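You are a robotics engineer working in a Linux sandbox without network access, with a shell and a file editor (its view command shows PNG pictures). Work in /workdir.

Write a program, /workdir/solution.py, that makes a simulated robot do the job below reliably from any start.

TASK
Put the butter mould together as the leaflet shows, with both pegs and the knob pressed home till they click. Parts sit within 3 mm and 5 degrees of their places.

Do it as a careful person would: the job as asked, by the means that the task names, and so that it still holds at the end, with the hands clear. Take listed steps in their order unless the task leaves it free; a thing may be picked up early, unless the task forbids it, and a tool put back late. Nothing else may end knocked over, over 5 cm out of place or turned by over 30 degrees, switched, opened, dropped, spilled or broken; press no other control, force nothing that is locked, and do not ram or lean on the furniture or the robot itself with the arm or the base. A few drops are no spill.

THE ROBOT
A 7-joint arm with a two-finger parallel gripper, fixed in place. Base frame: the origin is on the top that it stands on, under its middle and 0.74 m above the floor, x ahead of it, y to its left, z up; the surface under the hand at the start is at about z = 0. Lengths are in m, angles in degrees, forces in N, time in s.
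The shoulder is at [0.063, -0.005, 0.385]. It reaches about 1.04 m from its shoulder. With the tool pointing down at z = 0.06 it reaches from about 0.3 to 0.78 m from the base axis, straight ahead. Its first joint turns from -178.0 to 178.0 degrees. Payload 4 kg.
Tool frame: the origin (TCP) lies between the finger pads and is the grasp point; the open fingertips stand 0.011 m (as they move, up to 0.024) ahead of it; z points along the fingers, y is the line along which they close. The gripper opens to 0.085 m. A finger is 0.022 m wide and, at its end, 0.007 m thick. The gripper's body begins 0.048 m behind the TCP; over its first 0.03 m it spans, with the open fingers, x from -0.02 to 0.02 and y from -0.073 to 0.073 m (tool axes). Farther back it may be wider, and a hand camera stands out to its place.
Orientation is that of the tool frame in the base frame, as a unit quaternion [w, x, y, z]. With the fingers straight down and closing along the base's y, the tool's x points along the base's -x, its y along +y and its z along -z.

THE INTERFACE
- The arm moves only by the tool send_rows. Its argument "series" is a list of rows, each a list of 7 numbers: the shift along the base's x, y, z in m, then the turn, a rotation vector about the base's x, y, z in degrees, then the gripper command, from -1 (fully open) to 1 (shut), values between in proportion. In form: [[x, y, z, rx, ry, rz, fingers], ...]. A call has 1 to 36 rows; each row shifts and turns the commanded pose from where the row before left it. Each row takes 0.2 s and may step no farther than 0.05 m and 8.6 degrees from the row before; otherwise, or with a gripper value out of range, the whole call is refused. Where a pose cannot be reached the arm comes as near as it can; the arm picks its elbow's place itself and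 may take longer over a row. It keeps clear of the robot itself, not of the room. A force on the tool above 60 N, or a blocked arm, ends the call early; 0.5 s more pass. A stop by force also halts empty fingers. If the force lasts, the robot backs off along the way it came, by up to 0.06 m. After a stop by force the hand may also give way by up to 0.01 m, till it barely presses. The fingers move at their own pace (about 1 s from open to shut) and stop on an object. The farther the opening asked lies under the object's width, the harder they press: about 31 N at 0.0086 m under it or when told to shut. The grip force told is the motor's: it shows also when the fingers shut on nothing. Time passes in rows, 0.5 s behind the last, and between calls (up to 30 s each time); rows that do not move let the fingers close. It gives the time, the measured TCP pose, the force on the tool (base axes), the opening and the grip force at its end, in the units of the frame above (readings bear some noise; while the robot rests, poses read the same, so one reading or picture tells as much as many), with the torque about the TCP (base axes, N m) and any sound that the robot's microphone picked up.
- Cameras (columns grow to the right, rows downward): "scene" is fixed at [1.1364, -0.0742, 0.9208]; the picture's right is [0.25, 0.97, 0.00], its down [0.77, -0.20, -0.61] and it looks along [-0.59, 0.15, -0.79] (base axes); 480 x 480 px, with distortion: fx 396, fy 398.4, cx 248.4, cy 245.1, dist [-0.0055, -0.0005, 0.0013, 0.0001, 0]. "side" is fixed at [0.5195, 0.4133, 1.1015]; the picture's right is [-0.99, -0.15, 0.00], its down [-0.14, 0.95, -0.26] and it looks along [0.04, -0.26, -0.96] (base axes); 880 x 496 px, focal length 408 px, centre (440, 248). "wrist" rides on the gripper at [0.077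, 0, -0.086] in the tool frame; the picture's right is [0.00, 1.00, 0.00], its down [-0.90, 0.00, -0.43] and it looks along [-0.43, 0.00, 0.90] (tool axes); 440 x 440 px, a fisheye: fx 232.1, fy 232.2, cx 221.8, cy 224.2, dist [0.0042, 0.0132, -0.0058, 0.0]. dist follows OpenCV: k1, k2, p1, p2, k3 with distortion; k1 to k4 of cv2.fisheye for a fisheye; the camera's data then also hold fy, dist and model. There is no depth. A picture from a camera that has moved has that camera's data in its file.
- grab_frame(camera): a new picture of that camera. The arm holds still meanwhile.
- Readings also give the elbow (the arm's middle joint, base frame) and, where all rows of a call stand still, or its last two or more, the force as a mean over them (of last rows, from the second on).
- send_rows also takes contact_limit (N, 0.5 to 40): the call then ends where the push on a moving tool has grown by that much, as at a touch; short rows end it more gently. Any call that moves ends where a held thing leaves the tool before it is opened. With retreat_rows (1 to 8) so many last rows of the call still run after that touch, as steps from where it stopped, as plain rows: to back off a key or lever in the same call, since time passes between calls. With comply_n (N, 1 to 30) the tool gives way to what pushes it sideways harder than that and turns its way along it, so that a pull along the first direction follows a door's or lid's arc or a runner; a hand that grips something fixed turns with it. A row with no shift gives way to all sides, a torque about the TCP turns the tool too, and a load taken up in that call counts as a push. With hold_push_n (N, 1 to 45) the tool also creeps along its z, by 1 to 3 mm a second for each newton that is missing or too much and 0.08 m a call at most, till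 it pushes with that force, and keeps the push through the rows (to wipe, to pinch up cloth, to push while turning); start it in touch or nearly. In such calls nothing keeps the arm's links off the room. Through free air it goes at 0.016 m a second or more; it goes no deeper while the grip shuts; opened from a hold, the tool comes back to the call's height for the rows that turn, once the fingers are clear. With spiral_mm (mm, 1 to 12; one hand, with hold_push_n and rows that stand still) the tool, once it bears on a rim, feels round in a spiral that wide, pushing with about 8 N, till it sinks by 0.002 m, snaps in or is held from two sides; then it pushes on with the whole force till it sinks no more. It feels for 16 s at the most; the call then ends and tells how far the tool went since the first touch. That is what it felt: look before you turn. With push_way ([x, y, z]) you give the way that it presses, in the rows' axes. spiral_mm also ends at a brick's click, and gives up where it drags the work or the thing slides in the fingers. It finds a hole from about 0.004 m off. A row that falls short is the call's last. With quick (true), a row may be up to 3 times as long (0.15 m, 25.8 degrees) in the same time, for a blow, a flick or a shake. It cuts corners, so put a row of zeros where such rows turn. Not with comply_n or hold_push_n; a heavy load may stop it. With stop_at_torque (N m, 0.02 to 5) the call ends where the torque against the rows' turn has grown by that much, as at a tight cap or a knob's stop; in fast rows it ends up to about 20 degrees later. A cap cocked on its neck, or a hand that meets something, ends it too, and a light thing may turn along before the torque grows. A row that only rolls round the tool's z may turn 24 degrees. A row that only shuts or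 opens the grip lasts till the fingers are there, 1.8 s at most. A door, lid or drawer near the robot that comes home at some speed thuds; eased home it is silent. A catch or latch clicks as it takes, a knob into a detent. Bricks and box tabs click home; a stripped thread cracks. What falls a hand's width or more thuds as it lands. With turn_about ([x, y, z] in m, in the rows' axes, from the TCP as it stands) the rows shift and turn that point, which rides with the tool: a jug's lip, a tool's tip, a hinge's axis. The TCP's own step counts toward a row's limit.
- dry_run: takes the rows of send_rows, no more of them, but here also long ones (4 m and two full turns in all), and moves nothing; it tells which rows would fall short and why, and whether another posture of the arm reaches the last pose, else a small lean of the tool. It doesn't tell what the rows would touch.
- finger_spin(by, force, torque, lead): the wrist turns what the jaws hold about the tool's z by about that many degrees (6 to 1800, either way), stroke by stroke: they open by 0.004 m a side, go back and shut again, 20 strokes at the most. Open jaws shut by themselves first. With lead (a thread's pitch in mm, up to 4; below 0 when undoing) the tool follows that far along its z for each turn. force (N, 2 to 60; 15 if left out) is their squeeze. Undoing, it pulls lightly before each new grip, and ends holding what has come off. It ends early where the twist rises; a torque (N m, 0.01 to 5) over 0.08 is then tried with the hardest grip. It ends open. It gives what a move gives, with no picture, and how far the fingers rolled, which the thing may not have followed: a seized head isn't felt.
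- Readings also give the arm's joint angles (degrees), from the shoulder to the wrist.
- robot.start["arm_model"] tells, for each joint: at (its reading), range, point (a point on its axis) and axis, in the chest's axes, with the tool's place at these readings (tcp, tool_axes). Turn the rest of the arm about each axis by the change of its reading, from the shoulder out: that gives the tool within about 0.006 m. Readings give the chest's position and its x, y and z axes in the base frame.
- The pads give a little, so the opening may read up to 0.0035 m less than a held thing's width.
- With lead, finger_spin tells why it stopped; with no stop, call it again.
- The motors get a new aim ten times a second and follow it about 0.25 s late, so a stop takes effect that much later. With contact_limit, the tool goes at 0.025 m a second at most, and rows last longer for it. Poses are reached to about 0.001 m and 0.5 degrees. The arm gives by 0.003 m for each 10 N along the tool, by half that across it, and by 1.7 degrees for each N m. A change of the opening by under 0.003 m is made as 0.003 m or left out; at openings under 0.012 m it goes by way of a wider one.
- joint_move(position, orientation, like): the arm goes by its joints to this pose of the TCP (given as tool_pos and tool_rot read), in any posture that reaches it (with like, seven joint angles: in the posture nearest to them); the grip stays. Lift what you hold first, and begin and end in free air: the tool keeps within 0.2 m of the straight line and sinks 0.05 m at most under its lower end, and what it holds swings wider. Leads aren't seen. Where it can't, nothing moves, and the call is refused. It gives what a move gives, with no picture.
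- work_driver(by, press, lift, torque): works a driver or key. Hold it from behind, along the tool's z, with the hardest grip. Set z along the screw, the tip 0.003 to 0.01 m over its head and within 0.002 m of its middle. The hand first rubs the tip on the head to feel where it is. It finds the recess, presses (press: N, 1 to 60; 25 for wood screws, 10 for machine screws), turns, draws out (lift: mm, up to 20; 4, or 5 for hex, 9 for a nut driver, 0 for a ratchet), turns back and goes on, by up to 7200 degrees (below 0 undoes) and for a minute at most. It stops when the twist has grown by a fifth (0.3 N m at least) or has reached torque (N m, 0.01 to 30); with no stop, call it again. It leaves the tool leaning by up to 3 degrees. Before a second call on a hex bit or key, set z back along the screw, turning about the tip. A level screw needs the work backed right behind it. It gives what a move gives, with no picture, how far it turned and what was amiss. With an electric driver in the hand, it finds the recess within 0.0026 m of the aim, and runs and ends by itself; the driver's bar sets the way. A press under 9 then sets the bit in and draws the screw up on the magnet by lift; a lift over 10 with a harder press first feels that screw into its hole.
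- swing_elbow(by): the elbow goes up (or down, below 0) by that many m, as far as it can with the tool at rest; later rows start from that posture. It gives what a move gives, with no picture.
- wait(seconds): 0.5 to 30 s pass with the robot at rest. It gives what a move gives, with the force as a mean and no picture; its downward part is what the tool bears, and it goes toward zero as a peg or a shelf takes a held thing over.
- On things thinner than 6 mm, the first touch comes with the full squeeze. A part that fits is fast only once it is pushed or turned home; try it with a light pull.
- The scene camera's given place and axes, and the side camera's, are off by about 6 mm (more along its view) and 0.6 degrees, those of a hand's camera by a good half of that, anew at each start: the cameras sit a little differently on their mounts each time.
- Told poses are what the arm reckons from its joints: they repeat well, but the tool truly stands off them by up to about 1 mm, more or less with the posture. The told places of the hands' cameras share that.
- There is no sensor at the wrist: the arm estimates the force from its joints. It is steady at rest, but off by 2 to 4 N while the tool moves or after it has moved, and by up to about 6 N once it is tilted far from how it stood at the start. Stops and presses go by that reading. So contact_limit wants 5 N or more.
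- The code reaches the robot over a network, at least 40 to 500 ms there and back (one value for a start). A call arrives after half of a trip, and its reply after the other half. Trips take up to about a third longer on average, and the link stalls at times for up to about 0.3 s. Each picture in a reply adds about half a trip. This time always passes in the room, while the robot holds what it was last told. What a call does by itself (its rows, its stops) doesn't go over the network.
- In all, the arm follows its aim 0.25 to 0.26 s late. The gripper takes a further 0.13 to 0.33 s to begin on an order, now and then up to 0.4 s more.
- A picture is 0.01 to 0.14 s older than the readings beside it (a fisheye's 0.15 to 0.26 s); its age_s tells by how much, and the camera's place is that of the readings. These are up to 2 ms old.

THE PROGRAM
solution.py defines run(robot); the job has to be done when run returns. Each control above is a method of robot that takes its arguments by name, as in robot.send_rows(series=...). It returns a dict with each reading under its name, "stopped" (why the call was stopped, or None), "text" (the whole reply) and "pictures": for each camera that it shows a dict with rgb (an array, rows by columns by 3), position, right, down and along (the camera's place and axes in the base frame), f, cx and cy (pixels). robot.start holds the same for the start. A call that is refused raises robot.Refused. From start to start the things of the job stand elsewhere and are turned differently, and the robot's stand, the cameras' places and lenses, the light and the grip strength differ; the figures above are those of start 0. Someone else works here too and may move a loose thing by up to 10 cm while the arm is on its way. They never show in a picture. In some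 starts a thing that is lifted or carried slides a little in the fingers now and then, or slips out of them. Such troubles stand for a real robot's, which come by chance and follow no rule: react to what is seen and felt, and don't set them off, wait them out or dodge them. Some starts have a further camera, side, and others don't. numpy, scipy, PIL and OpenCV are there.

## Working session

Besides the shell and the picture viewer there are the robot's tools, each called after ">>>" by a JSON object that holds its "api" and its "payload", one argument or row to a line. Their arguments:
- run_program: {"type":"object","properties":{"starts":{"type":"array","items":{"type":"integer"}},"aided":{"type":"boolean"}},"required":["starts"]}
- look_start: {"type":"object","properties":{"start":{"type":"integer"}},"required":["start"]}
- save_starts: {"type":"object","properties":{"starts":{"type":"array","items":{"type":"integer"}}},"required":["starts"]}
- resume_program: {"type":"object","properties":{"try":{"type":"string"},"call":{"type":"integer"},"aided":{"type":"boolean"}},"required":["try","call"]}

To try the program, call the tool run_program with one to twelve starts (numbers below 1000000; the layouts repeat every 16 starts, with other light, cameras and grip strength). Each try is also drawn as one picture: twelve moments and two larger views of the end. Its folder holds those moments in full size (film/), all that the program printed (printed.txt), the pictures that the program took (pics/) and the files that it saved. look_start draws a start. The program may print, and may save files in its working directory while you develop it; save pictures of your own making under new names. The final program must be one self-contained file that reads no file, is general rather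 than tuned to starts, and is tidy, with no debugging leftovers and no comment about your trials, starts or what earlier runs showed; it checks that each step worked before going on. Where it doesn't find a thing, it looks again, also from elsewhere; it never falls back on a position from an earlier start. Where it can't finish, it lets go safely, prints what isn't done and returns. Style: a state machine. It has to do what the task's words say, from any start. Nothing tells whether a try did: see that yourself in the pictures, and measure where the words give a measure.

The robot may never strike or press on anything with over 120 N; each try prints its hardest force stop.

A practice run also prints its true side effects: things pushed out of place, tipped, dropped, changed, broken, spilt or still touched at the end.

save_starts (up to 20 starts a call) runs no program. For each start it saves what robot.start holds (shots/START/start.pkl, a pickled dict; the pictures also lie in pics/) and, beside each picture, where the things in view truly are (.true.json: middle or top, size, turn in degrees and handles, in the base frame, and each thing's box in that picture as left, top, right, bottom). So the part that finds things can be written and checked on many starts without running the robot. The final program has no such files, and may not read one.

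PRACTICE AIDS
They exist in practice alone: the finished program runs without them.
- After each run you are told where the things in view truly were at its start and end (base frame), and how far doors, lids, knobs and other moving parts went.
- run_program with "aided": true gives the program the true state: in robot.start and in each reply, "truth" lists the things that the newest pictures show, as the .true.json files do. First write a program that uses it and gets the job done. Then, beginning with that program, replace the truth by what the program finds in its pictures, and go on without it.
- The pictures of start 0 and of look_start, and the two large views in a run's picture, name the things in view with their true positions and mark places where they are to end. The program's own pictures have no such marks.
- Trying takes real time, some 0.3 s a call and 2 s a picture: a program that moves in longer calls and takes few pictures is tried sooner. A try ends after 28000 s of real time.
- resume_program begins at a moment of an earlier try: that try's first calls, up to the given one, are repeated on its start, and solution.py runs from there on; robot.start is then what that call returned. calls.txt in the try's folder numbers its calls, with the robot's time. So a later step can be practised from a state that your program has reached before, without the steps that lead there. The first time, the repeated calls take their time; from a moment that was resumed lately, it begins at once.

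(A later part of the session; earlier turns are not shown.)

```bash
cd /workdir; cat src/30_vision.py
```

```text
# ---------------------------------------------------------------- pictures

def soft(x, width):
    return 1 / (1 + np.exp(np.clip(-x / width, -30, 30)))


def axes_of(picture):
    return Rotation.from_matrix(np.c_[picture["right"], picture["down"], picture["along"]]).as_matrix()


class Camera:
    """The hand's camera: its told place in the tool frame, how it sits off that, and the table's colour in it."""

    def __init__(self, picture, tool):
        self.nominal = inv(tool) @ pose(axes_of(picture), picture["position"])
        self.table = None
        self.forget()

    def forget(self):
        """Goes back to the told seat. `doubt` is the seat's covariance; `margin` (px) is kept round the fingers."""
        self.mount, self.doubt, self.margin = np.eye(4), np.diag(spread(3, 3, 3, 0.35, 0.35, 0.35) ** 2), 12

    def learn_colour(self, views):
        rgb = np.concatenate([view.image[30:230:3, 80:360:3].reshape(-1, 3) for view in views])
        chroma = np.log((rgb[:, [0, 2]] + 6) / (rgb[:, [1]] + 6))
        counts, *edges = np.histogram2d(*chroma.T, bins=60, range=[(-0.9, -0.15), (-0.6, 0.3)], weights=rgb[:, 1])
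        peak = np.unravel_index(ndimage.gaussian_filter(counts, 2).argmax(), counts.shape)
        near = np.linalg.norm(chroma - [edge[k] for edge, k in zip(edges, peak)], axis=1) < 0.1
        self.table = np.median(rgb[near], axis=0)


class View:
    """One picture of the hand's fisheye camera. `free` pixels look past the hand; `clear` ones show no drawings either."""

    def __init__(self, picture, camera, tcp, opening):
        self.camera, self.tool = camera, pose(axes_of(picture) @ camera.nominal[:3, :3].T, tcp)
        self.focal = np.array([picture["f"], picture.get("fy", picture["f"])], float)
        self.centre = np.array([picture["cx"], picture["cy"]], float)
        self.dist = np.asarray(picture["dist"], float)
        self.image, self.lined = cv2.GaussianBlur(np.asarray(picture["rgb"], np.float32), (0, 0), 0.6), False
        fingers = self.silhouette(hand(round(opening / MM))[0].pieces, self.tool, camera.margin)
        rows, columns = np.indices(fingers.shape)
        self.free = self.clear = np.pad(~fingers[4:-4, 4:-4], 4)
        self.free &= np.hypot(columns - self.centre[0], rows - self.centre[1]) < 0.53 * fingers.shape[1]

    @property
    def T(self):
        return self.tool @ self.camera.nominal @ self.camera.mount

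    @property
    def eye(self):
        return self.T[:3, 3]

    @property
    def down(self):
        """How far down lies from the fingers' way, in degrees about the line along which they close."""
        return heading((-self.tool[2, 2], -self.tool[2, 0]))

    def from_hand(self):
        """The same view with the tool frame in place of the base frame."""
        view = copy.copy(self)
        view.tool = np.eye(4)
        return view

    def lens(self, a):
        d, a2 = self.dist, a * a
        return a * (1 + a2 * (d[0] + a2 * (d[1] + a2 * (d[2] + a2 * d[3]))))

    def project(self, P):
        x, y, z = np.moveaxis(apply(inv(self.T), P), -1, 0)
        r = np.maximum(np.hypot(x, y), 1e-12)
        s = self.lens(np.minimum(np.arctan2(r, z), 1.6)) / r
        return np.stack([x * s, y * s], -1) * self.focal + self.centre

    def rays(self, q):
        m, angles = (q - self.centre) / self.focal, np.linspace(0, 1.5, 200)
        a = np.interp(np.linalg.norm(m, axis=1), self.lens(angles), angles)
        return np.c_[unit(m) * np.sin(a)[:, None], np.cos(a)] @ self.T[:3, :3].T

    def pixel(self, q):
        return tuple(np.moveaxis(np.clip(np.rint(q[..., ::-1]), 0, np.array(self.free.shape) - 1).astype(int), -1, 0))

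    def sees(self, q):
        return self.clear[self.pixel(q)]

    def silhouette(self, pieces, T, grown=0):
        mask = np.zeros(self.image.shape[:2], np.uint8)
        for piece in pieces:
            q = np.rint(self.project(apply(T, piece.outline)) * 8).astype(np.int32)
            cv2.fillConvexPoly(mask, cv2.convexHull(q), 1, shift=3)
        return grow(mask, grown)

    def parted(self):
        """The same view without its thin bright lines, and with nothing but them."""
        plain, lines = copy.copy(self), copy.copy(self)
        plain.image = cv2.morphologyEx(self.image, cv2.MORPH_OPEN, cv2.getStructuringElement(cv2.MORPH_ELLIPSE, (9, 9)))
        lines.image, lines.lined = self.image - plain.image, True
        return plain, lines

    def slopes(self):
        """The squared slope at each pixel, as a vector of twice its angle and as a number."""
        level = np.sqrt(self.image + 10)
        across, down = cv2.Sobel(level, -1, 1, 0) / 8, cv2.Sobel(level, -1, 0, 1) / 8
        return np.dstack([(across ** 2 - down ** 2).sum(2), (2 * across * down).sum(2)]), (across ** 2 + down ** 2).sum(2)

    def grain(self):
        """The direction of the edge at each pixel, as a vector of twice its angle that is short where there is none."""
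        return self.slopes[0] / (self.slopes[1][..., None] + 0.2 ** 2)

    def edges(self):
        """The places and normals of the picture's edge points, and a map that numbers the nearest at each half pixel."""
        doubled = cv2.GaussianBlur(self.slopes[0], (0, 0), 0.6)
        strength = np.linalg.norm(doubled, axis=2) ** 0.5
        strong = (strength > 0.13) & self.clear
        a = np.arctan2(*doubled[strong].T[::-1]) / 2
        q, normal = np.argwhere(strong)[:, ::-1], np.c_[np.cos(a), np.sin(a)]
        before, here, after = (sample(strength, q + k * normal) for k in (-1, 0, 1))
        q = q + (0.5 * (before - after) / np.minimum(before - 2 * here + after, -1e-6))[:, None] * normal
        q, normal = (array[(here >= before) & (here > after)] for array in (q, normal))
        number = np.full(2 * np.array(strong.shape), -1)
        number[tuple(np.rint(2 * q).astype(int).T[::-1])] = np.arange(len(q))
        return q, normal, number[tuple(ndimage.distance_transform_edt(number < 0, None, False, True))]

    def colours(self):
        """How well each pixel suits each material."""
        level = np.log((cv2.GaussianBlur(self.image, (0, 0), 0.6) + 6) / (self.camera.table + 6)).astype(np.float32)
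        red, blue = level[..., 0] - level[..., 1], level[..., 2] - level[..., 1]
        glare = soft(self.image[..., 0] - min(238, 1.72 * self.camera.table[0]), 4)
        table = soft(0.15 - red, 0.025) * soft(blue + 0.15, 0.03) * (1 - glare)
        warm = soft(red - blue - 0.42 + 0.07 * glare + 0.1 * soft(-0.2 - level[..., 1], 0.05), 0.03)
        dark = soft(blue + 0.45 * red - 0.13, 0.03) * (1 - glare)
        yellow = soft(-blue - 0.62 * red, 0.03)
        grey = (1 - table) * (1 - warm)
        cream = glare * (0.5 + 0.5 * soft(0.03 - blue, 0.02))
        return dict(table=table, wood=warm, beech=np.maximum(warm * (1 - 0.5 * dark), cream),
                    carved=np.maximum(warm * (0.6 + 0.4 * dark), cream), walnut=warm * (0.1 + 0.9 * dark),
                    brass=np.maximum(warm * (0.3 * (1 - dark) + 0.7 * yellow), 0.9 * glare),
                    white=grey * np.maximum(soft(level[..., 0] - 0.45, 0.05), glare) + 0.4 * warm,
                    slate=grey * (1 - 0.3 * glare) + 0.6 * warm)


def grow(mask, by):
    disc = cv2.getStructuringElement(cv2.MORPH_ELLIPSE, (2 * by + 1, 2 * by + 1))
    return cv2.dilate(mask.astype(np.uint8), disc) > 0


def sample(image, q):
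    q = np.asarray(q, np.float32)
    flat = q.reshape(-1, 2)
    rows = np.resize(flat, (-(-max(len(flat), 1) // 1024), 1024, 2))
    out = cv2.remap(image, rows, None, cv2.INTER_LINEAR, borderMode=cv2.BORDER_REPLICATE)
    return out.reshape((-1,) + image.shape[2:])[:len(flat)].reshape(q.shape[:-1] + image.shape[2:])


# ---------------------------------------------------------------- fitting shapes to edges

def visible_contour(view, shape, T, others):
    """The shape's contour at pose T, less what is hidden and what runs too close together to tell apart."""
    local, tangent = shape.contour(apply(inv(T), view.eye))
    P = apply(T, local)
    q = view.project(P)
    keep = view.free[view.pixel(q)]
    for other in others:
        back = inv(other.T)
        keep[keep] = ~other.kind.shape.hides(apply(back, P[keep]), apply(back, view.eye), 0.3 * MM)
    local, P, q, tangent = local[keep], P[keep], q[keep], tangent[keep]
    along = view.project(P + tangent @ T[:3, :3].T * 0.2 * MM) - q
    keep = np.linalg.norm(along, axis=1) > 0.3 * view.focal[0] * 0.2 * MM / np.linalg.norm(P - view.eye, axis=1)
    normal = unit(along)[:, ::-1] * (1, -1)
    if len(q) > 1:
        i, j = cKDTree(q).query_pairs(5.0, output_type="ndarray").T
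        gap = np.abs(((q[j] - q[i]) * normal[i]).sum(1))
        crowded = (np.abs((normal[i] * normal[j]).sum(1)) > 0.95) & (gap > 0.9) & (gap < 2.8)
        top = np.where(P[i, 2] > P[j, 2] + 3 * MM, i, np.where(P[j, 2] > P[i, 2] + 3 * MM, j, -1))
        keep[i[crowded & (top != i)]] = keep[j[crowded & (top != j)]] = False
    return local[keep], normal[keep]


def find_edges(view, q, normal, reach):
    """For each point, the offset (px) along its normal of the likeliest edge, and that edge's strength."""
    s = np.arange(-reach - 1.5, reach + 1.51, 0.5)
    side = normal[:, ::-1] * (1, -1)
    line = q[:, None] + s[None, :, None] * normal[:, None]
    colour = sum(sample(view.image, line + k * side[:, None]) for k in (-1.4, 0, 1.4)) / 3
    level = (colour[:, 2:] + colour[:, :-2]).mean(2) / 2
    slope = np.linalg.norm(colour[:, 2:] - colour[:, :-2], axis=2) / np.sqrt(level + 25) * 11
    s, slope = s[1:-1], 0.35 * level if view.lined else slope
    peak = (slope[:, 1:-1] >= slope[:, :-2]) & (slope[:, 1:-1] > slope[:, 2:])
    merit = np.where(peak, np.sqrt(slope[:, 1:-1]) * np.exp(-0.5 * (s[1:-1] / (0.8 * reach)) ** 2), 0)
    k = merit.argmax(1) + 1
    rows = np.arange(len(q))
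    a, b, c = slope[rows, k - 1], slope[rows, k], slope[rows, k + 1]
    offset = s[k] + 0.25 * np.clip((a - c) / np.minimum(a - 2 * b + c, -1e-6), -1, 1)
    return offset, np.where(merit.max(1) > 0, b, 0)


def edge_terms(view, contour, T, reach):
    """Per contour point: its place, how its picture moves along the normal with it, the edge's offset, a weight."""
    P, normal = apply(T, contour[0]), contour[1]
    q = view.project(P)
    offset, strength = find_edges(view, q, normal, reach)
    grad = np.stack([((view.project(P + 1e-5 * e) - q) * normal).sum(1) / 1e-5 for e in np.eye(3)], 1)
    return P, grad, offset, np.clip((strength - 4) / 12, 0, 1) / (1 + (offset / (0.3 * reach)) ** 2) ** 2


def jacobian(frame, P, grad):
    R = frame[:3, :3]
    return np.c_[grad @ R, np.cross(P - frame[:3, 3], grad) @ R]


def spread(*mm_and_degrees):
    return np.r_[np.array(mm_and_degrees[:3]) * MM, np.radians(mm_and_degrees[3:])]


def fit(shape, T, views, others, frame, sigma, reaches):
    """Moves the shape from T till its contour lies on the edges; `sigma` is how far it may be off in `frame`.

    Gives the pose, and the share of the contour that has found an edge, the worst direction counting half.
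    """
    start, d = inv(frame) @ T, np.zeros(6)
    pairs = [pair for view in views
             for pair in (zip(view.parted(), (shape, shape.inlay)) if shape.inlay else [(view, shape)])]
    for k, reach in enumerate(reaches):
        if k % 3 == 0:
            contours = [(view, visible_contour(view, drawn, T, others)) for view, drawn in pairs]
        terms = [edge_terms(view, contour, T, reach) for view, contour in contours if len(contour[0])]
        if sum(len(term[0]) for term in terms) < 8:
            return T, 0.0
        P, grad, offset, weight = map(np.concatenate, zip(*terms))
        J = jacobian(moved(frame, frame[:3, :3] @ d[:3]), P, grad)
        d = d + np.linalg.solve(J.T @ (J * weight[:, None]) + np.diag(sigma ** -2.0),
                                J.T @ (weight * offset) - d / sigma ** 2)
        T = frame @ step_pose(d) @ start
    J = jacobian(frame_at(P.mean(0)), P, grad)[:, :2]
    every = J.T @ J + np.eye(2)
    weakest = linalg.eigvalsh(J.T @ (J * weight[:, None]), every)[0]
    return T, float(weight.mean() + weakest) / 2


class Likeness:
    """How a held part looks from the hand. It keeps to the same pixels for as long as it doesn't slide."""

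    def __init__(self, view, kind, seat):
        self.down, view = view.down, view.from_hand()
        inside = view.silhouette(kind.shape.pieces, seat, 1) & view.free
        strength = np.linalg.norm(view.grain, axis=2) * inside
        best = np.argsort(-strength, axis=None)[:min(inside.sum() // 2, 2400) + 1:2]
        self.pixels = np.c_[np.unravel_index(best, inside.shape)][:, ::-1]
        self.grain = view.grain.reshape(-1, 2)[best]
        self.points = apply(seat, kind.shape.contour(apply(inv(seat), view.eye))[0])
        self.nearest = cKDTree(view.project(self.points)).query(self.pixels)[1]

    def slide(self, view, pads, knocked):
        """The move (tool frame) by which the part has plainly slid between the pads, or None.

        By its own weight it only slides down; a part that was `knocked` may have gone any way, and swung.
        """
        downward = np.linspace(self.down, view.down, 1 + int(abs(self.down - view.down) / 15 + 0.7))
        ways = [(way, 0.0) for way in downward] + [(view.down + off, 0.02) for off in (-90, -35, 35, 90, 180) if knocked]
        swings = (0, 3, -3, 6, -6, 10, -10, 15, -15, 21, -21, 28, -28) if knocked else (0,)
        moves, odds = [], []
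        for (way, toll), mm, degrees in itertools.product(ways, np.arange(0, 22, 0.5), swings):
            if toll * mm < 0.13:
                moves.append(frame_at(pads + mm * MM * turn(Y, way)[:, 2]) @ spin(Y, degrees) @ frame_at(-pads))
                odds.append(0 if mm < 0.7 and not degrees else 0.07 + (0.003 + toll) * mm + 0.04 * abs(degrees) ** 0.4)
        view, moves = view.from_hand(), np.array(moves)
        flow = view.project(np.einsum("mij,pj->mpi", moves[:, :3, :3], self.points) + moves[:, None, :3, 3])
        flow -= view.project(self.points)
        grain = sample(view.grain * view.free[..., None], self.pixels + flow[:, self.nearest])
        best = np.argmax((grain * self.grain).sum((1, 2)) * (1 - np.array(odds)))
        return moves[best] if odds[best] else None


def calibrate(camera, shape, T, views, height=0.1):
    """Fits the camera's seat on its mount together with the pose of a thing that stands within `height` mm of z = 0.

    What is known of the seat already counts, and each view may be off by as much as the arm errs.
    """
    errors, tools, views = np.zeros((len(views), 6)), [view.tool for view in views], list(map(copy.copy, views))
    known = linalg.block_diag(np.diag(spread(30, 30, height, 0.05, 0.05, 7) ** -2.0), np.linalg.inv(camera.doubt),
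                              *[np.diag(spread(0.5, 0.5, 0.5, 0.08, 0.08, 0.08) ** -2.0)] * len(views))
    level, seat = pose(turn(Z, heading(T[:3, 0])), np.r_[T[:2, 3], 0]), camera.mount
    for reach in (10, 10, 8, 8, 6, 6, 4, 4, 3, 3, 2.5, 2.5):
        H, g = known, -known @ np.r_[pose_step(inv(level) @ T), pose_step(inv(seat) @ camera.mount), errors.ravel()]
        for view, tool, error, which in zip(views, tools, errors, np.eye(len(views))):
            view.tool = tool @ step_pose(error)
            contour = visible_contour(view, shape, T, [])
            if len(contour[0]):
                P, grad, offset, weight = edge_terms(view, contour, T, reach)
                J = np.c_[jacobian(T, P, grad), -jacobian(view.T, P, grad), np.kron(which, -jacobian(view.tool, P, grad))]
                H, g = H + J.T @ (J * weight[:, None]), g + J.T @ (weight * offset)
        d = np.linalg.solve(H, g)
        T, camera.mount, errors = T @ step_pose(d[:6]), camera.mount @ step_pose(d[6:12]), errors + d[12:].reshape(-1, 6)
    camera.doubt, camera.margin = 2 * np.linalg.inv(H)[6:12, 6:12], 5
    return T


# ---------------------------------------------------------------- finding things

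def unexplained(view, kind, others):
    """The view's map of the kind's colour, toned down where other things account for it."""
    colour = view.colours[kind.colour].copy()
    for other in others:
        if other.kind.holds or other.kind.colour == "wood" and not kind.round or other.kind.colour == kind.colour:
            mask = view.silhouette(other.kind.shape.pieces, other.T, 1)
            colour[mask] = np.minimum(colour[mask], 0.3 if kind.colour != "slate" else 0.5)
    return colour


def colour_match(kind, T, views, others):
    """How much more of the kind's colour lies inside its outline than just round it."""
    inside, outside = [np.zeros(0)], [np.full(5, 0.5)]
    for view in views:
        if view.sees(view.project(apply(T, kind.middle))):
            body = view.silhouette(kind.dyed, T)
            colour = unexplained(view, kind, others)
            inside.append(colour[~grow(~body, 1) & view.clear])
            outside.append(colour[grow(body, 4) & ~grow(body, 1) & view.clear])
    inside, outside = np.concatenate(inside), np.concatenate(outside)
    return float(inside.mean() - outside.mean()) if len(inside) > 10 else 0.0


@functools.lru_cache(maxsize=None)
def probes(kind, rest):
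    """Points in a resting thing, most just under its top, and points in the air round it, with weights."""
    T, step = kind.rests[rest], max(2 * MM, kind.radius / 22)
    corners = apply(T, kind.corners)
    x, y = [np.arange(-n, n + 1) * step for n in np.ceil((np.abs(corners[:, :2]).max(0) + 10 * MM) / step + 1)]
    z = np.arange(corners[:, 2].max() - 2 * MM, 0, -max(2 * MM, step / 2))
    P = np.stack(np.meshgrid(x, y, z, indexing="ij"), -1).reshape(-1, len(z), 3)
    depth = np.min([piece.distance(apply(inv(T), P)) for piece in kind.dyed], axis=0)
    depth = np.maximum(depth, -0.5 * MM)
    top = (depth < depth.min(1, keepdims=True) + 0.2 * MM).argmax(1)
    P, depth = P[np.arange(len(P)), top], depth.min(1)
    inner, outer = P[depth < 0], P[(depth > 2 * MM) & (depth < 3 * MM + max(4 * MM, step))]
    inner, outer = [Q[np.random.default_rng(0).permutation(len(Q))[:100]] for Q in (inner, outer)]
    if kind.holds:
        inner = np.r_[inner, apply(T, kind.flesh[:len(inner) // 2])]
    return np.r_[inner, outer], np.r_[np.full(len(inner), 1 / len(inner)), np.full(len(outer), -1 / len(outer))]


class Chart:
    """The colours that a set of views agree on, over a patch of the table and the air above it."""

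    def __init__(self, views, low, high, cell=3 * MM):
        self.views, self.cell, self.storeys = views, cell, {}
        self.grid = np.stack(np.meshgrid(*[np.arange(a, b, cell) for a, b in zip(low, high)], indexing="ij"), -1)

    def layer(self, images, storey):
        """The agreement of the images, one for each view, at the height of a storey."""
        if storey not in self.storeys:
            P = np.dstack([self.grid, np.full(self.grid.shape[:2], storey * 2 * self.cell)])
            pixels = [view.project(P).astype(np.float32) for view in self.views]
            weights = np.array([view.sees(q) * np.clip(unit(view.eye - P)[..., 2] - 0.5, 0, 1) ** 2
                                for view, q in zip(self.views, pixels)], np.float32)
            self.storeys[storey] = list(zip(pixels, weights / (weights.sum(0) + 1e-4)))
        return sum(weight * cv2.remap(np.sqrt(image), q, None, cv2.INTER_LINEAR)
                   for image, (q, weight) in zip(images, self.storeys[storey])) ** 2

    def propose(self, kind, rest, level, images, allowed, count):
        """The poses at which the images best fill the kind's outline."""
        points, weight = probes(kind, rest)
        storeys, storey = np.unique(np.rint((points[:, 2] + level) / (2 * self.cell)).astype(int), return_inverse=True)
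        volume = np.array([self.layer(images, k) for k in storeys])
        filled = ndimage.uniform_filter(volume[np.bincount(storey[weight > 0]).argmax()], 1 + 2 * int(kind.round) * 3)
        allowed = allowed & (filled > (0.1 if kind.round else 0.25))
        if kind.radius > 42 * self.cell:
            allowed[::2], allowed[:, ::2] = False, False
        cells = np.flatnonzero(allowed)
        upright = kind.round and abs(kind.rests[rest][2, 2]) > 0.99
        period = 180 if any(abs((kind.rests[rest] @ F @ inv(kind.rests[rest]))[0, 0] + 1) < 1e-3 and
                            (kind.rests[rest] @ F @ inv(kind.rests[rest]))[2, 2] > 0.99 for F in kind.flips) else 360
        yaws = [0] if upright else np.arange(0, period, np.clip(round(0.3 / kind.radius), 4, 15))
        found = []
        for yaw in yaws:
            i, j = np.rint(points @ turn(Z, yaw)[:2].T / self.cell).astype(int).T
            score = volume.take(cells[:, None] + (storey * allowed.shape[0] + i) * allowed.shape[1] + j, mode="clip") @ weight
            best = np.argsort(-score)[:150]
            found += [(score[k], *self.grid.reshape(-1, 2)[cells[k]], yaw) for k in best if score[k] > 0.15]
        found, chosen = np.array(sorted(found, reverse=True)).reshape(-1, 4), []
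        while len(found) and len(chosen) < count:
            score, x, y, yaw = found[0]
            chosen.append((score, shift(x, y, level) @ spin(Z, yaw) @ kind.rests[rest]))
            found = found[(np.hypot(found[:, 1] - x, found[:, 2] - y) > max(8 * MM, 0.3 * kind.radius))
                          | (np.abs(wrap(found[:, 3] - yaw, period)) > 35)]
        return chosen
```

```bash
cd /workdir; cat src/32_relief.py src/35_world.py
```

```text
# ---------------------------------------------------------------- seeing in depth

def agreement(view, q, normal, P, other):
    """How well the other view shows each of the view's edge points at each of its possible places P, and if it sees them."""
    middle = P[:, P.shape[1] // 2]

    def carried(step):
        ray = view.rays(q + step)
        return other.project(view.eye + ray * (middle[:, 2:] - view.eye[2]) / ray[:, 2:]) - other.project(middle)

    along, across = unit(carried(normal[:, ::-1] * (1, -1))), carried(normal)
    theirs, facing, nearest = other.edges
    u = other.project(P)
    k = nearest[tuple(np.clip(np.rint(2 * u), 0, np.array(nearest.shape[::-1]) - 1).astype(int).T[::-1])].T
    off = u - theirs[k]
    gap = np.abs((off * facing[k]).sum(2)) + np.maximum(np.linalg.norm(off, axis=2) - 1.2, 0)
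    like = np.exp(-0.5 * (gap / 0.8) ** 2 - 0.5 * ((facing[k] * along[:, None]).sum(2) / 0.3) ** 2)
    i, j = np.nonzero(like > 0.03)
    sides = []
    for side in (-2.2, 2.2):
        ratio = np.log((sample(other.image, u[i, j] + side * across[i]) + 12) / (sample(view.image, q + side * normal)[i] + 12))
        sides.append(np.exp(-0.5 * (ratio.mean(1) / 0.5) ** 2 - 1.5 * ratio.var(1) / 0.08 ** 2))
    like[i, j] *= 0.25 + 0.5 * np.maximum(*sides) + 0.25 * np.minimum(*sides)
    return like * other.sees(u), other.sees(u)


def triangulate(view, views, p, reach, gaps):
    """The points in space, within reach of p, at which the view's edges meet those of the other views."""
    q, normal = (array[::2] for array in view.edges[:2])
    ray = view.rays(q)
    near = (np.linalg.norm(np.cross(ray, p - view.eye), axis=1) < reach) & (ray[:, 2] < -0.4)
    q, normal, ray = q[near], normal[near], ray[near]
    drops = 1 / np.linspace(1 / (view.eye[2] + 4 * MM), 1 / max(view.eye[2] - 0.17, 0.1), 140)
    P = view.eye - ray[:, None] * (drops / ray[:, 2:])[..., None]
    votes, voters = np.sum([agreement(view, q, normal, P, other) for other in views if other is not view], axis=0)
    score = votes / np.maximum(voters, max(len(views) - 2, 2))
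    peak = (score == ndimage.maximum_filter1d(score, 9, axis=1)) & (score > 0.2)
    merit = np.zeros(score.shape)
    if peak.any():
        gap = gaps(P[peak])
        merit[peak] = score[peak] + 0.2 * (np.abs(gap) < 2.5 * MM) - (gap < -2.5 * MM)
    second, best = np.sort(merit, axis=1)[:, -2:].T
    chosen = np.arange(len(P)), merit.argmax(1)
    return P[chosen][(best > np.maximum(0.45, second + 0.1)) & (score[chosen] > 0.45)]


class Relief:
    """The points of a scene that several views agree on; `strange` ones lie on nothing that is known."""

    def __init__(self, views, p, reach, gaps):
        clouds = [triangulate(view, views, p, reach, gaps) for view in views]
        self.sights = [(view.eye, cloud[::2]) for view, cloud in zip(views, clouds)]
        points = np.concatenate(clouds + [p[None]])
        points = points[gaps(points) > 2.5 * MM]
        company = cKDTree(points).query_ball_point(points, 3 * MM, return_length=True)
        self.strange = thinned(points[company > 3], 2.5 * MM)

    def match(self, kind, T):
        """The share of the strange points round about that the thing explains, less that of what it would have hidden."""
        back = inv(T)
        local = apply(back, self.strange)
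        explained = (np.abs(kind.shape.distance(local)) < 2 * MM).sum()
        about = (np.linalg.norm(local - kind.middle, axis=1) < 1.3 * kind.radius + 0.01).sum()
        against = sum(kind.shape.hides(apply(back, cloud), apply(back, eye), 1.5 * MM).sum() for eye, cloud in self.sights) / 3
        return float((explained - against) / (about + against + kind.radius / (2.5 * MM)))

    def close_in(self, kind, up, random, tries=120):
        """Lays the edges that the thing shows from `up` on the strange points, from many random beginnings.

        Gives the poses, each with the number of points that it has caught.
        """
        shapes = [kind.shape] + [kind.shape.inlay] * bool(kind.shape.inlay)
        edges = np.concatenate([shape.contour(kind.middle + 0.25 * up)[0] for shape in shapes])
        tree, cloud = cKDTree(edges), self.strange
        near = np.linalg.norm(cloud - cloud[random.integers(len(cloud), size=tries), None], axis=2) < 1.5 * kind.radius
        chosen = np.argsort(random.random(near.shape) - near, axis=1)[:, :80]
        P, used = cloud[chosen], np.take_along_axis(near, chosen, 1)
        R = np.array([turn(Z, yaw) for yaw in np.linspace(0, 360, tries, endpoint=False)]) @ aligning(up, Z)
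        anchors = edges.mean(0) + random.random((tries, 1)) ** 2 * (random.choice(edges, tries) - edges.mean(0))
        at = (P * used[..., None]).sum(1) / used.sum(1)[:, None] - np.einsum("nij,nj->ni", R, anchors)
        for width in np.geomspace(0.3 * kind.radius, 1.5 * MM, 30):
            distance, nearest = tree.query((P - at[:, None]) @ R)
            weight = used / (1 + (distance / width) ** 2) ** 2
            share = weight[..., None] / weight.sum(1)[:, None, None]
            mine, theirs = (share * edges[nearest]).sum(1), (share * P).sum(1)
            U, _, V = np.linalg.svd((share * (P - theirs[:, None])).transpose(0, 2, 1) @ (edges[nearest] - mine[:, None]))
            U[:, :, 2] *= np.linalg.det(U @ V)[:, None]
            R = U @ V
            at = theirs - np.einsum("nij,nj->ni", R, mine)
        return list(zip(weight.sum(1) / used.sum(1) * near.sum(1), map(pose, R, at)))

    def propose(self, kind, count):
        """The poses, all unlike, at which the thing best explains the strange points."""
        if len(self.strange) < 6:
            return []
        ups = [unit(up) for up in itertools.product((1, 0, -1), repeat=3) if 0 < np.abs(up).sum() < 3]
        random, found = np.random.default_rng(0), []
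        for up in ups:
            for _, T in sorted(self.close_in(kind, up, random), key=lambda entry: -entry[0])[:16]:
                found.append((self.match(kind, T), T))
        poses = []
        for _, T in sorted(found, key=lambda entry: -entry[0]):
            if len(poses) < count and all(np.any(np.array(kind.apart(T, other)) > (5 * MM, 8)) for other in poses):
                poses.append(T)
        return poses
# ---------------------------------------------------------------- what is where

def best_views(views, p, count):
    """The views that see the point best: from near and from above."""
    ray = [view.eye - p for view in views]
    merit = [r[2] / np.linalg.norm(r) ** 2 * view.sees(view.project(p)) for view, r in zip(views, ray)]
    return [views[k] for k in np.argsort(merit)[::-1][:count] if merit[k] > 0.35 * max(merit)]


def canonical(kind, T):
    """The same pose of a round thing, turned about its axis till its x points as far down as it can."""
    if not kind.round:
        return T
    return T @ spin(Z, heading(-T[2, :2]) if abs(T[2, 2]) < 0.999 else -heading(T[:3, 0]))


LEVELS = (0.0, 8 * MM, 16 * MM)
NEARBY = (7, 6, 5, 4, 3, 3)
FAINT, LIKELY, SURE = 0.5, 0.8, 1.05


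class World:
    """The table and the things on it."""

    LOW, HIGH = np.array([-0.2, -0.8]), np.array([1.05, 0.85])

    def __init__(self):
        self.mould, self.leaflet = Thing(BASE), Thing(LEAFLET)
        self.boards = [Thing(BOARD), Thing(RACK)]
        kinds = [YOKE, LONG_SIDE, LONG_SIDE, SHORT_END, SHORT_END, PLUNGER, BLOCK, KNOB, COLLAR, PEG, PEG]
        self.loose = [Thing(kind) for kind in kinds]
        self.stand, self.todo = Thing(STAND, np.eye(4)), list(STEPS)
        self.edges, self.rim = None, np.zeros((0, 2))

    def things(self, *but):
        every = [self.leaflet, self.mould, *self.boards, *self.loose]
        return [thing for thing in every if thing.T is not None and thing not in but]

    def near(self, p, reach, *but):
        return [thing for thing in self.things(*but) if np.linalg.norm(thing.middle - p) < reach + thing.kind.radius]

    def gaps(self, P, *but, reach=0.04):
        """Each point's distance, up to `reach`, from the table and the things on it."""
        flat = P.reshape(-1, 3)
        gap = np.minimum(flat[:, 2], reach)
        low, high = flat.min(0), flat.max(0)
        for thing in self.things(*but) + [self.stand]:
            berth = 0.02 if thing is self.leaflet else 0.0
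            corners = apply(thing.T, thing.kind.corners)
            if (corners.min(0) < high + reach + berth).all() and (corners.max(0) > low - reach - berth).all():
                local = apply(inv(thing.T), flat)
                near = np.flatnonzero((np.abs(local - thing.kind.middle) < thing.kind.half + reach + berth).all(1))
                gap[near] = np.minimum(gap[near], thing.kind.shape.distance(local[near]) - berth)
        return gap.reshape(P.shape[:-1])

    def learn_table(self, chart):
        green = chart.layer([view.colours["table"] for view in chart.views], 0) > 0.7
        green = ndimage.binary_opening(green, iterations=2)
        labels, _ = ndimage.label(green)
        sizes = np.bincount(labels[green])
        self.widen_table(chart.grid[green & (sizes > 0.05 * sizes.max())[labels]])

    def widen_table(self, points):
        hull = ConvexHull(np.r_[self.rim, points[:, :2]])
        self.edges, self.rim = hull.equations, hull.points[hull.vertices]

    def screen(self, view):
        """Takes the leaflet's drawings out of a view, and tones down the floor beyond the table."""
        if self.leaflet.T is not None:
            view.clear = view.clear & ~view.silhouette(LEAFLET.shape.pieces, self.leaflet.T, 4)
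        t = np.linspace(0, 1, 25)[:, None]
        rim = np.concatenate([a + t * (b - a) for a, b in zip(self.rim, np.roll(self.rim, -1, axis=0))])
        top = np.zeros(view.clear.shape, np.uint8)
        cv2.fillPoly(top, [np.rint(view.project(np.c_[rim, np.zeros(len(rim))])).astype(np.int32)], 1)
        beyond = ndimage.distance_transform_edt(top == 0) * view.eye[2] / view.focal[0]
        for name in ("walnut", "carved"):
            view.colours[name] *= np.interp(beyond, (7 * MM, 16 * MM), (1, 0.3)).astype(np.float32)
        return view

    def chart(self, views, p=None, reach=0.0):
        """A chart of the whole table, or of a patch round p."""
        low, high = self.rim.min(0) - 0.1, self.rim.max(0) + 0.1
        if p is not None:
            low, high = p[:2] - reach, p[:2] + reach
        return Chart(views, low, high)

    def inland(self, P):
        """How far the points lie inside the table's edge."""
        return -(P[..., :2] @ self.edges[:, :2].T + self.edges[:, 2]).max(-1)

    def room(self, spots, *but):
        """How far the spots lie from the ground that things take up, tall ones with a berth, and from the table's edge."""
        room = self.inland(spots) - 0.02
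        for thing in self.things(*but) + [self.stand]:
            edges = ConvexHull(apply(thing.T, thing.kind.corners)[:, :2]).equations
            berth = 0.04 * (thing in (self.leaflet, self.stand))
            room = np.minimum(room, (spots @ edges[:, :2].T + edges[:, 2]).max(1) - berth)
        return room

    def clashes(self, kind, T, others):
        for other in others:
            if bool(other.kind.holds) == bool(kind.holds):
                theirs = kind.shape.distance(apply(inv(T) @ other.T, other.kind.flesh))
                if np.mean(other.distance(apply(T, kind.flesh)) < 0) > 0.2 or np.mean(theirs < 0) > 0.2:
                    return True
        return False

    def sunk(self, kind, T):
        """The share of a part's skin that lies within the mould, the seats that are still empty apart."""
        P = apply(inv(self.mould.T) @ T, kind.skin)
        P = P[self.mould.kind.shape.distance(P) < -2 * MM]
        for step in self.todo:
            P = P[step.kind.shape.distance(apply(inv(step.T), P)) > 1.5 * MM]
        return len(P) / len(kind.skin)

    def seats(self, kind):
        """Poses along the ways into the seats that are still empty for this kind of part."""
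        return [self.mould.T @ shift(z=z) @ step.T for step in self.todo if step.kind is kind
                for z in np.linspace(0, step.depth, 1 + round(step.depth / 0.009))]

    def seated(self, kind, T):
        return any(np.all(np.array(kind.apart(T, seat)) < (6 * MM, 12)) for seat in self.seats(kind))

    def stands(self, kind, T, others):
        """Whether something bears a thing at this pose."""
        P = apply(T, kind.skin)
        lowest = P[:, 2].min()
        borne = lowest < 22 * MM or any(other.distance(P).min() < 7 * MM for other in others)
        return lowest > -7 * MM and borne

    def judge(self, kind, T, views, reaches, leeway=1.0, but=(), relief=None):
        """Fits a thing of this kind from T; gives how well it then explains the pictures, and the pose."""
        middle = apply(T, kind.middle)
        others = self.near(middle, kind.radius + 0.08, *but)
        views = views if relief else best_views(views, middle, 3)
        lean = 0.1 if not kind.holds else 8 if kind.round else 3 if relief else 0.06 / kind.radius
        sigma = leeway * spread(3, 3, 1.5 if kind.holds else 0.1, lean, lean, 4)
        hiding = [other for other in others if other.kind.colour != "slate" or not kind.round or abs(T[2, 2]) > 0.9]
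        T, support = fit(kind.shape, T, views, hiding, frame_at(middle), sigma, reaches)
        if not support or self.clashes(kind, T, others) or not self.stands(kind, T, others):
            return 0.0, T
        if kind.holds and self.mould in others:
            support -= 4 * self.sunk(kind, T)
        colour = colour_match(kind, T, views, others)
        if relief:
            colour = max(colour, relief.match(kind, T) + 0.5 * max(colour, 0), support * self.seated(kind, T))
        return support + colour, canonical(kind, T)

    def search(self, thing, chart, anyhow=False):
        """The best (score, pose) for the thing all over the chart; `anyhow` allows for its having been dropped."""
        kind = thing.kind
        rests = range(len(kind.rests) if anyhow or kind.round else 1)
        images = [unexplained(view, kind, self.things(thing)) for view in chart.views]
        allowed = self.inland(chart.grid) > (-0.025 if kind.round else 0.012)
        proposals = [(score, T, 0.1 * rest ** 0.5) for rest, level in itertools.product(rests, LEVELS[:2 if kind.holds else 1])
                     for score, T in chart.propose(kind, rest, level, images, allowed, 8)]
        proposals.sort(key=lambda proposal: proposal[2] - proposal[0])
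        reaches = (24, 24, 16, 12, 8, 6) if kind is LEAFLET else NEARBY
        judged = [(*self.judge(kind, T, chart.views, reaches, but=[thing]), odd)
                  for _, T, odd in proposals[:32 if anyhow else 16]]
        return max(judged, key=lambda entry: entry[0] - 0.3 * entry[2], default=(0.0, None))[:2]

    def find(self, thing, chart, anyhow=False):
        score, T = self.search(thing, chart, anyhow)
        if score > (0.7 if thing.kind.holds else 0.6):
            thing.T = T

    def track(self, thing, views, closely=False, anyhow=False):
        """Follows a part from where it was last seen, and looks round about if it is no longer there; gives its score."""
        kind, middle = thing.kind, thing.middle
        score, T = self.judge(kind, thing.T, views, NEARBY, but=[thing])
        for reach, enough in ((0.025, np.inf if closely or kind.round else 1.3), (0.15, SURE)):
            if score < enough:
                found = self.search(thing, self.chart(views, middle, reach + kind.radius), anyhow)
                if found[0] > score + 0.02:
                    score, T = found
        if score > LIKELY:
            thing.T = self.levelled(kind, T, views, [thing])
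        return score

    def recognise(self, thing, views, p, guesses):
        """Finds a part near p, however it lies and whatever it lies on, by what stands out in depth: (score, pose)."""
        kind = thing.kind
        relief = Relief(views, p, 0.16, lambda P: self.gaps(P, thing, reach=0.01))
        poses = guesses + relief.propose(kind, 24) + [self.search(thing, self.chart(views, p, 0.16 + kind.radius), True)[1]]
        poses += [T for T in self.seats(kind) if np.linalg.norm(T[:2, 3] - p[:2]) < 0.16]
        score, T = max((self.judge(kind, T, views, (8, 7, 6, 5, 4, 3, 2.5, 2.5), but=[thing], relief=relief)
                        for T in poses if T is not None), key=lambda found: found[0], default=(0.0, None))
        found = score > LIKELY or score > FAINT and not self.seated(kind, T)
        return score, self.levelled(kind, T, views, [thing]) if found else None

    def suspect(self, kind, chart, tried):
        """The spot, away from those tried, with the most of the kind's colour that nothing accounts for."""
        amount = chart.layer([unexplained(view, kind, self.things()) for view in chart.views], 2)
        amount = ndimage.gaussian_filter(amount * (self.inland(chart.grid) > 0.005), kind.radius / 3 / chart.cell)
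        for p in tried:
            amount[np.linalg.norm(chart.grid - p[:2], axis=2) < 0.08] *= 0.3
        return chart.grid.reshape(-1, 2)[amount.argmax()]

    def levelled(self, kind, T, views, but):
        """Where a thing lies flat on the table or a board, its pose fitted with that in mind."""
        for rest, flip in itertools.product(kind.rests, kind.flips):
            up = T[:3, :3] @ flip[:3, :3] @ rest[2, :3]
            if np.abs(rest[2, :3]).max() > 0.999 and angle(up, Z) < (7 if kind.round else 2.5):
                middle = apply(T, kind.middle)
                flat = frame_at(middle) @ pose(aligning(up, Z)) @ frame_at(-middle) @ T
                lowest = apply(flat, kind.corners)[:, 2].min()
                level = min(LEVELS, key=lambda z: abs(z - lowest))
                if abs(level - lowest) < 3.5 * MM:
                    others = [other for other in self.near(middle, kind.radius + 0.08, *but) if other.kind.holds]
                    return fit(kind.shape, moved(flat, (level - lowest) * Z), views, others, frame_at(middle),
                               spread(2, 2, 0.02, 0.01, 0.01, 2), (3, 3, 2.5, 2.5))[0]
        return T

    def sight_mould(self, views):
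        """Fits the mould to the views, and looks for it in them if it has been moved; tells whether it is seen."""
        mould = self.mould
        shape, others = mould.kind.shape, self.near(mould.middle, 0.2, mould)
        steady, loose = spread(0.3, 0.3, 0.15, 0.02, 0.02, 0.15), spread(3, 3, 0.15, 0.02, 0.02, 1.5)
        level = shift(*mould.T[:2, 3]) @ spin(Z, heading(mould.T[:3, 0]))
        T, support = fit(shape, level, views, others, level, steady, (3, 3, 2.5, 2.5))
        U, better = fit(shape, level, views, others, level, loose, (9, 7, 5, 4, 3, 2.5, 2.5))
        if max(support, better) < 0.33:
            score, found = self.search(mould, self.chart(views, mould.middle, 0.28))
            if score > 0.6:
                level = min((found @ flip for flip in BASE.flips), key=lambda F: angle(F[:3, 0], T[:3, 0]))
                U, better = fit(shape, level, views, others, level, loose, (6, 4, 3, 2.5, 2.5))
        if better > support + 0.04:
            T, support = U, better
        if support > 0.33:
            mould.T = T
        return support > 0.33

    def sight_boards(self, views, p):
        """Fits the boards near p to the views."""
        for board in self.boards:
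            if board.T is not None and board.distance(p) < 0.05:
                others = self.near(board.middle, 0.2, board)
                level = shift(*board.T[:2, 3]) @ spin(Z, heading(board.T[:3, 0]))
                fits = [fit(board.kind.shape, level, views, others, level, spread(mm, mm, 0.1, 0.02, 0.02, mm / 2), reaches)
                        for mm, reaches in ((0.5, (3, 3)), (4, (12, 10, 8, 6, 4, 3, 3)))]
                board.T = fits[int(fits[1][1] > fits[0][1] + 0.03)][0]

    def build_in(self, part, step):
        """Makes a part that sits in its place one with the mould."""
        self.loose.remove(part)
        self.todo.remove(step)
        shape = copy.deepcopy(self.mould.kind.shape).add(step.kind.shape, step.T)
        self.mould.kind = Kind("mould", shape, BASE.colour, flips=[Z], dyed=PLINTH)

    def find_boards(self, chart):
        for board in self.boards:
            if board.T is None:
                self.find(board, chart)
            if board.T is not None:
                self.widen_table(apply(board.T, board.kind.corners))
        board = self.boards[0]
        if board.T is not None:
            def holder_seen(T):
                spot = apply(T, PEG_HOLDER.pieces[0].centre)
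                views = best_views(chart.views, spot, 3)
                return fit(PEG_HOLDER, T, views, [], frame_at(spot), spread(1, 1, 0.3, 0.1, 0.1, 0.5), (4, 3, 3))[1]
            board.T = max((board.T @ spin(Z, yaw) for yaw in (0, 90, 180, 270)), key=holder_seen)
```

```bash
cd /workdir; cat dev.py; cat r2.py | head -40; cat runs/023_start53/pics/006_wrist.json; cat runs/023_start53/calls.txt | head -30
```

```text
import pickle,glob,re,numpy as np
def surveys():
    out={}
    for f in sorted(glob.glob('/workdir/runs/01[012]_start*/survey.pkl')):
        n=int(re.search(r'start(\d+)',f).group(1)); s,o=pickle.load(open(f,'rb'))
        tr=[]
        for t in [s['truth']]+[x[4] for x in o]:
            for th in (t['things'] if isinstance(t,dict) else t or []):
                if not any(u['name']==th['name'] and np.linalg.norm(np.array(u['centre'])-th['centre'])<.005 for u in tr): tr.append(th)
        out[n%16]=(s,o,tr)
    return out
from core import *
NAMES={'butter mould base':BASE,'long side':LONG_SIDE,'short end':SHORT_END,'carved block':BLOCK,'plunger':PLUNGER,'yoke':YOKE,'stop collar':COLLAR,'yoke peg':PEG,'plunger knob':KNOB,'leaflet':LEAFLET,'slotted board':RACK,'butter board':BOARD}
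def true_pose(t):
    k=NAMES[t['name']]; R=turn(Z,t['yaw'])
    mid=k.middle if k is not RACK else np.array([0,0,.009])
    return pose(R,np.array(t['centre'])-R@mid)
def draw(v,items,sc=3,colour=(0,0,255)):
    im=cv2.resize(np.clip(v.image[...,::-1],0,255).astype(np.uint8),None,fx=sc,fy=sc,interpolation=cv2.INTER_CUBIC)
    for th in items:
        if th.T is None: continue
        l,n=visible_contour(v,th.kind.shape,th.T,[o for o in items if o is not th and o.T is not None])
        for p in (v.project(apply(th.T,l))+.5)*sc-.5: cv2.circle(im,(int(p[0]*16),int(p[1]*16)),11,colour,-1,cv2.LINE_AA,4)
    return im
def survey_views(o,cam):
    V=[View(x[1],cam,x[2],x[3]) for x in o if x[0]!='scene']; cam.learn_colour(V); return V
KINDS={k.name:k for k in (BASE,LONG_SIDE,SHORT_END,BLOCK,PLUNGER,YOKE,COLLAR,PEG,KNOB,LEAFLET,RACK,BOARD)}
def load(run):
    L=pickle.load(open(glob.glob('/workdir/runs/%s/log.pkl'%run)[-1],'rb'))
    for e in L:
        if 'jpg' in e: e['image']=cv2.imdecode(e.pop('jpg'),1)
        e.setdefault('nominal',inv(L[0]['tool'])@L[0].get('told',np.eye(4))); e.setdefault('told',e['tool']@e['nominal'])
    return L
def things_of(e):
    out=[]
    for n,T in e['things']:
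        k=KINDS.get(n)
        if k is None:
            sh=copy.deepcopy(BASE.shape)
            for st in [STEPS[i] for i in e.get('built',range(e['placed']))]: sh.add(st.kind.shape,st.T)
            k=Kind('mould',sh,'wood',flips=[Z],dyed=PLINTH)
        out.append(Thing(k,T))
    return out
def view_of(e,cam=None):
    if cam is None:
        cam=Camera.__new__(Camera); cam.nominal=e['nominal']; cam.mount=e['mount']; cam.table=e['table']; cam.margin=5
    T=e['told']
    return View(dict(rgb=e['image'],right=T[:3,0],down=T[:3,1],along=T[:3,2],position=T[:3,3],f=e['focal'][0],fy=e['focal'][1],cx=e['centre'][0],cy=e['centre'][1],dist=e['dist']),cam,e['tool'][:3,3],e['opening'])
def dd(T):
    d=pose_step(T); return np.r_[d[:3]*1e3,np.degrees(d[3:])]
def mould_of(e): return [T for n,T in e['things'] if n in('base','mould')][0]
np.set_printoptions(precision=2,suppress=True,linewidth=200)
def state_world(run,done):
    st=pickle.load(open('/workdir/runs/%s/state%02d.pkl'%(run,done),'rb')); w=World(); w.edges,w.rim=st['edges'],st['rim']
    w.mould.T,w.leaflet.T,w.boards[0].T,w.boards[1].T=st['fixed']
    for step in STEPS[:st['done']]: w.build_in([p for p in w.loose if p.kind is step.kind][0],step)
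    w.loose=[Thing(KINDS[n],T) for n,T in st['loose']]
    return w,Kinematics(st['start'])
def world_of(e,drop=()):
    W=World(); W.edges,W.rim=e['edges'],e['rim']; th=things_of(e)
    W.loose=[t for t in th if t.kind.holds and t.kind.name not in drop]; W.boards=[t for t in th if t.kind in (BOARD,RACK)]
    W.todo=[s for i,s in enumerate(STEPS) if i not in e.get('built',range(e['placed']))]
    W.mould=[t for t in th if t.kind.name in('base','mould')][0]; W.leaflet=([t for t in th if t.kind is LEAFLET]+[Thing(LEAFLET)])[0]
    return W
def recalibrate(L,run):
    """new-style calibration on a logged run; rewrites mount in later entries"""
    e=L[0]; cam=view_of(e).camera; cam.forget(); sv=[x for x in L if x['state']=='survey'][-7:]; cv=[x for x in L if x['state']=='calibrate'][-6:]
    calibrate(cam,BASE.shape,mould_of(sv[-1]),[view_of(x,cam) for x in sv])
    T=calibrate(cam,BASE.shape,mould_of(cv[-1]),[view_of(x,cam) for x in cv],height=.7)
    for x in L: x['mount']=cam.mount
    return T,cam,[view_of(x,cam) for x in cv]
from dev import *
import sys,time,os,tools
TRUE={'long side': 'long side', 'short end': 'short end', 'carved block': 'carved block', 'plunger': 'plunger', 'yoke': 'yoke', 'collar': 'stop collar', 'peg': 'yoke peg', 'knob': 'plunger knob'}
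def groups(L):
    out=[];cur=[]
    for e in L:
        if e['state']=='inspect' and (not cur or len(cur)<6 and np.allclose(e['spot'][:2],cur[-1]['spot'][:2])) : cur.append(e)
        else:
            if len(cur)>2: out.append(cur)
            cur=[e] if e['state']=='inspect' else []
    if len(cur)>2: out.append(cur)
    return out
def scene(L,g):
    e=g[-1]; W=world_of(e); kind=KINDS[e['part']]
    left=sum(s.kind is kind for s in STEPS[e['placed']:])+sum(i not in e['built'] and STEPS[i].kind is kind and 'KEEP' in e for i in range(e['placed'])); same=[t for t in W.loose if t.kind is kind]
    if len(same)>=left: W.loose.remove(min(same,key=lambda t:np.linalg.norm(t.middle[:2]-e['spot'][:2])))
    part=Thing(kind); W.loose.append(part); cam=view_of(e).camera
    return W,part,[W.screen(view_of(x,cam)) for x in g],e
if __name__=='__main__':
  for arg in sys.argv[1:]:
    run,_,sel=arg.partition(':'); L=load(run)
    if run<'019': recalibrate(L,run)
    for g in groups(L):
        if sel and str(g[0]['n']) not in sel.split(','): continue
        W,part,V,e=scene(L,g); spot=e['spot'][:2]; t0=time.time()
        if run<'019': W.mould.T=recalibrate(L,run)[0]; W.mould.T[2,3]=0
        by=np.linalg.norm(spot-W.mould.middle[:2])<.12; spot=np.r_[spot,.055 if by else .02]; guesses=[]; ok=None
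        if W.mould.distance(spot)<.08: ok=W.sight_mould(V); guesses=[W.mould.T@s.T for s in STEPS[e['placed']:] if s.kind is part.kind]
        W.sight_boards(V,spot); s,part.T=W.recognise(part,V,spot,guesses)
        tr=[t for t in e['truth'] if t['name']==TRUE[part.kind.name]]; p=spot if part.T is None else part.middle
        t=min(tr,key=lambda t:np.linalg.norm(t['centre']-p)) if tr else None
        print(run,g[0]['n'],part.kind.name,ok,'%.2f'%s,t and ((t['centre']-p)*1e3).round(1),t and t['tilt'],None if part.T is None else round(angle(part.T[:3,2],Z)),'%.0fs'%(time.time()-t0),flush=True)
def bench():
    S=pickle.load(open('v/scenes.pkl','rb'))
    for key,s in S.items():
        def get(s=s):
            for x in s['g']:
                if 'jpg' in x: x['image']=cv2.imdecode(x.pop('jpg'),1)
            return scene(None,s['g'])
        yield key,s['T'],get
{"position": [0.4325, -0.3726, 0.4657], "right": [-0.706, -0.7082, -0.0024], "down": [-0.64, 0.6366, 0.4303], "along": [-0.3032, 0.3053, -0.9027], "f": 232.1, "cx": 221.8, "cy": 224.2, "fy": 232.2, "dist": [0.0042, 0.0132, -0.0058, 0.0], "model": "fisheye", "age_s": 0.193}1 2.2 s send_rows
2 6.0 s joint_move
3 9.7 s joint_move
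4 10.7 s send_rows
5 10.8 s grab_frame
6 12.8 s joint_move
7 13.8 s send_rows
8 13.9 s grab_frame
9 16.4 s joint_move
10 18.3 s send_rows
11 18.4 s grab_frame
12 20.3 s joint_move
13 21.3 s send_rows
14 21.4 s grab_frame
15 23.3 s joint_move
16 24.3 s send_rows
17 24.4 s grab_frame
18 26.7 s send_rows
19 26.7 s grab_frame
20 29.0 s send_rows
21 29.1 s grab_frame
```

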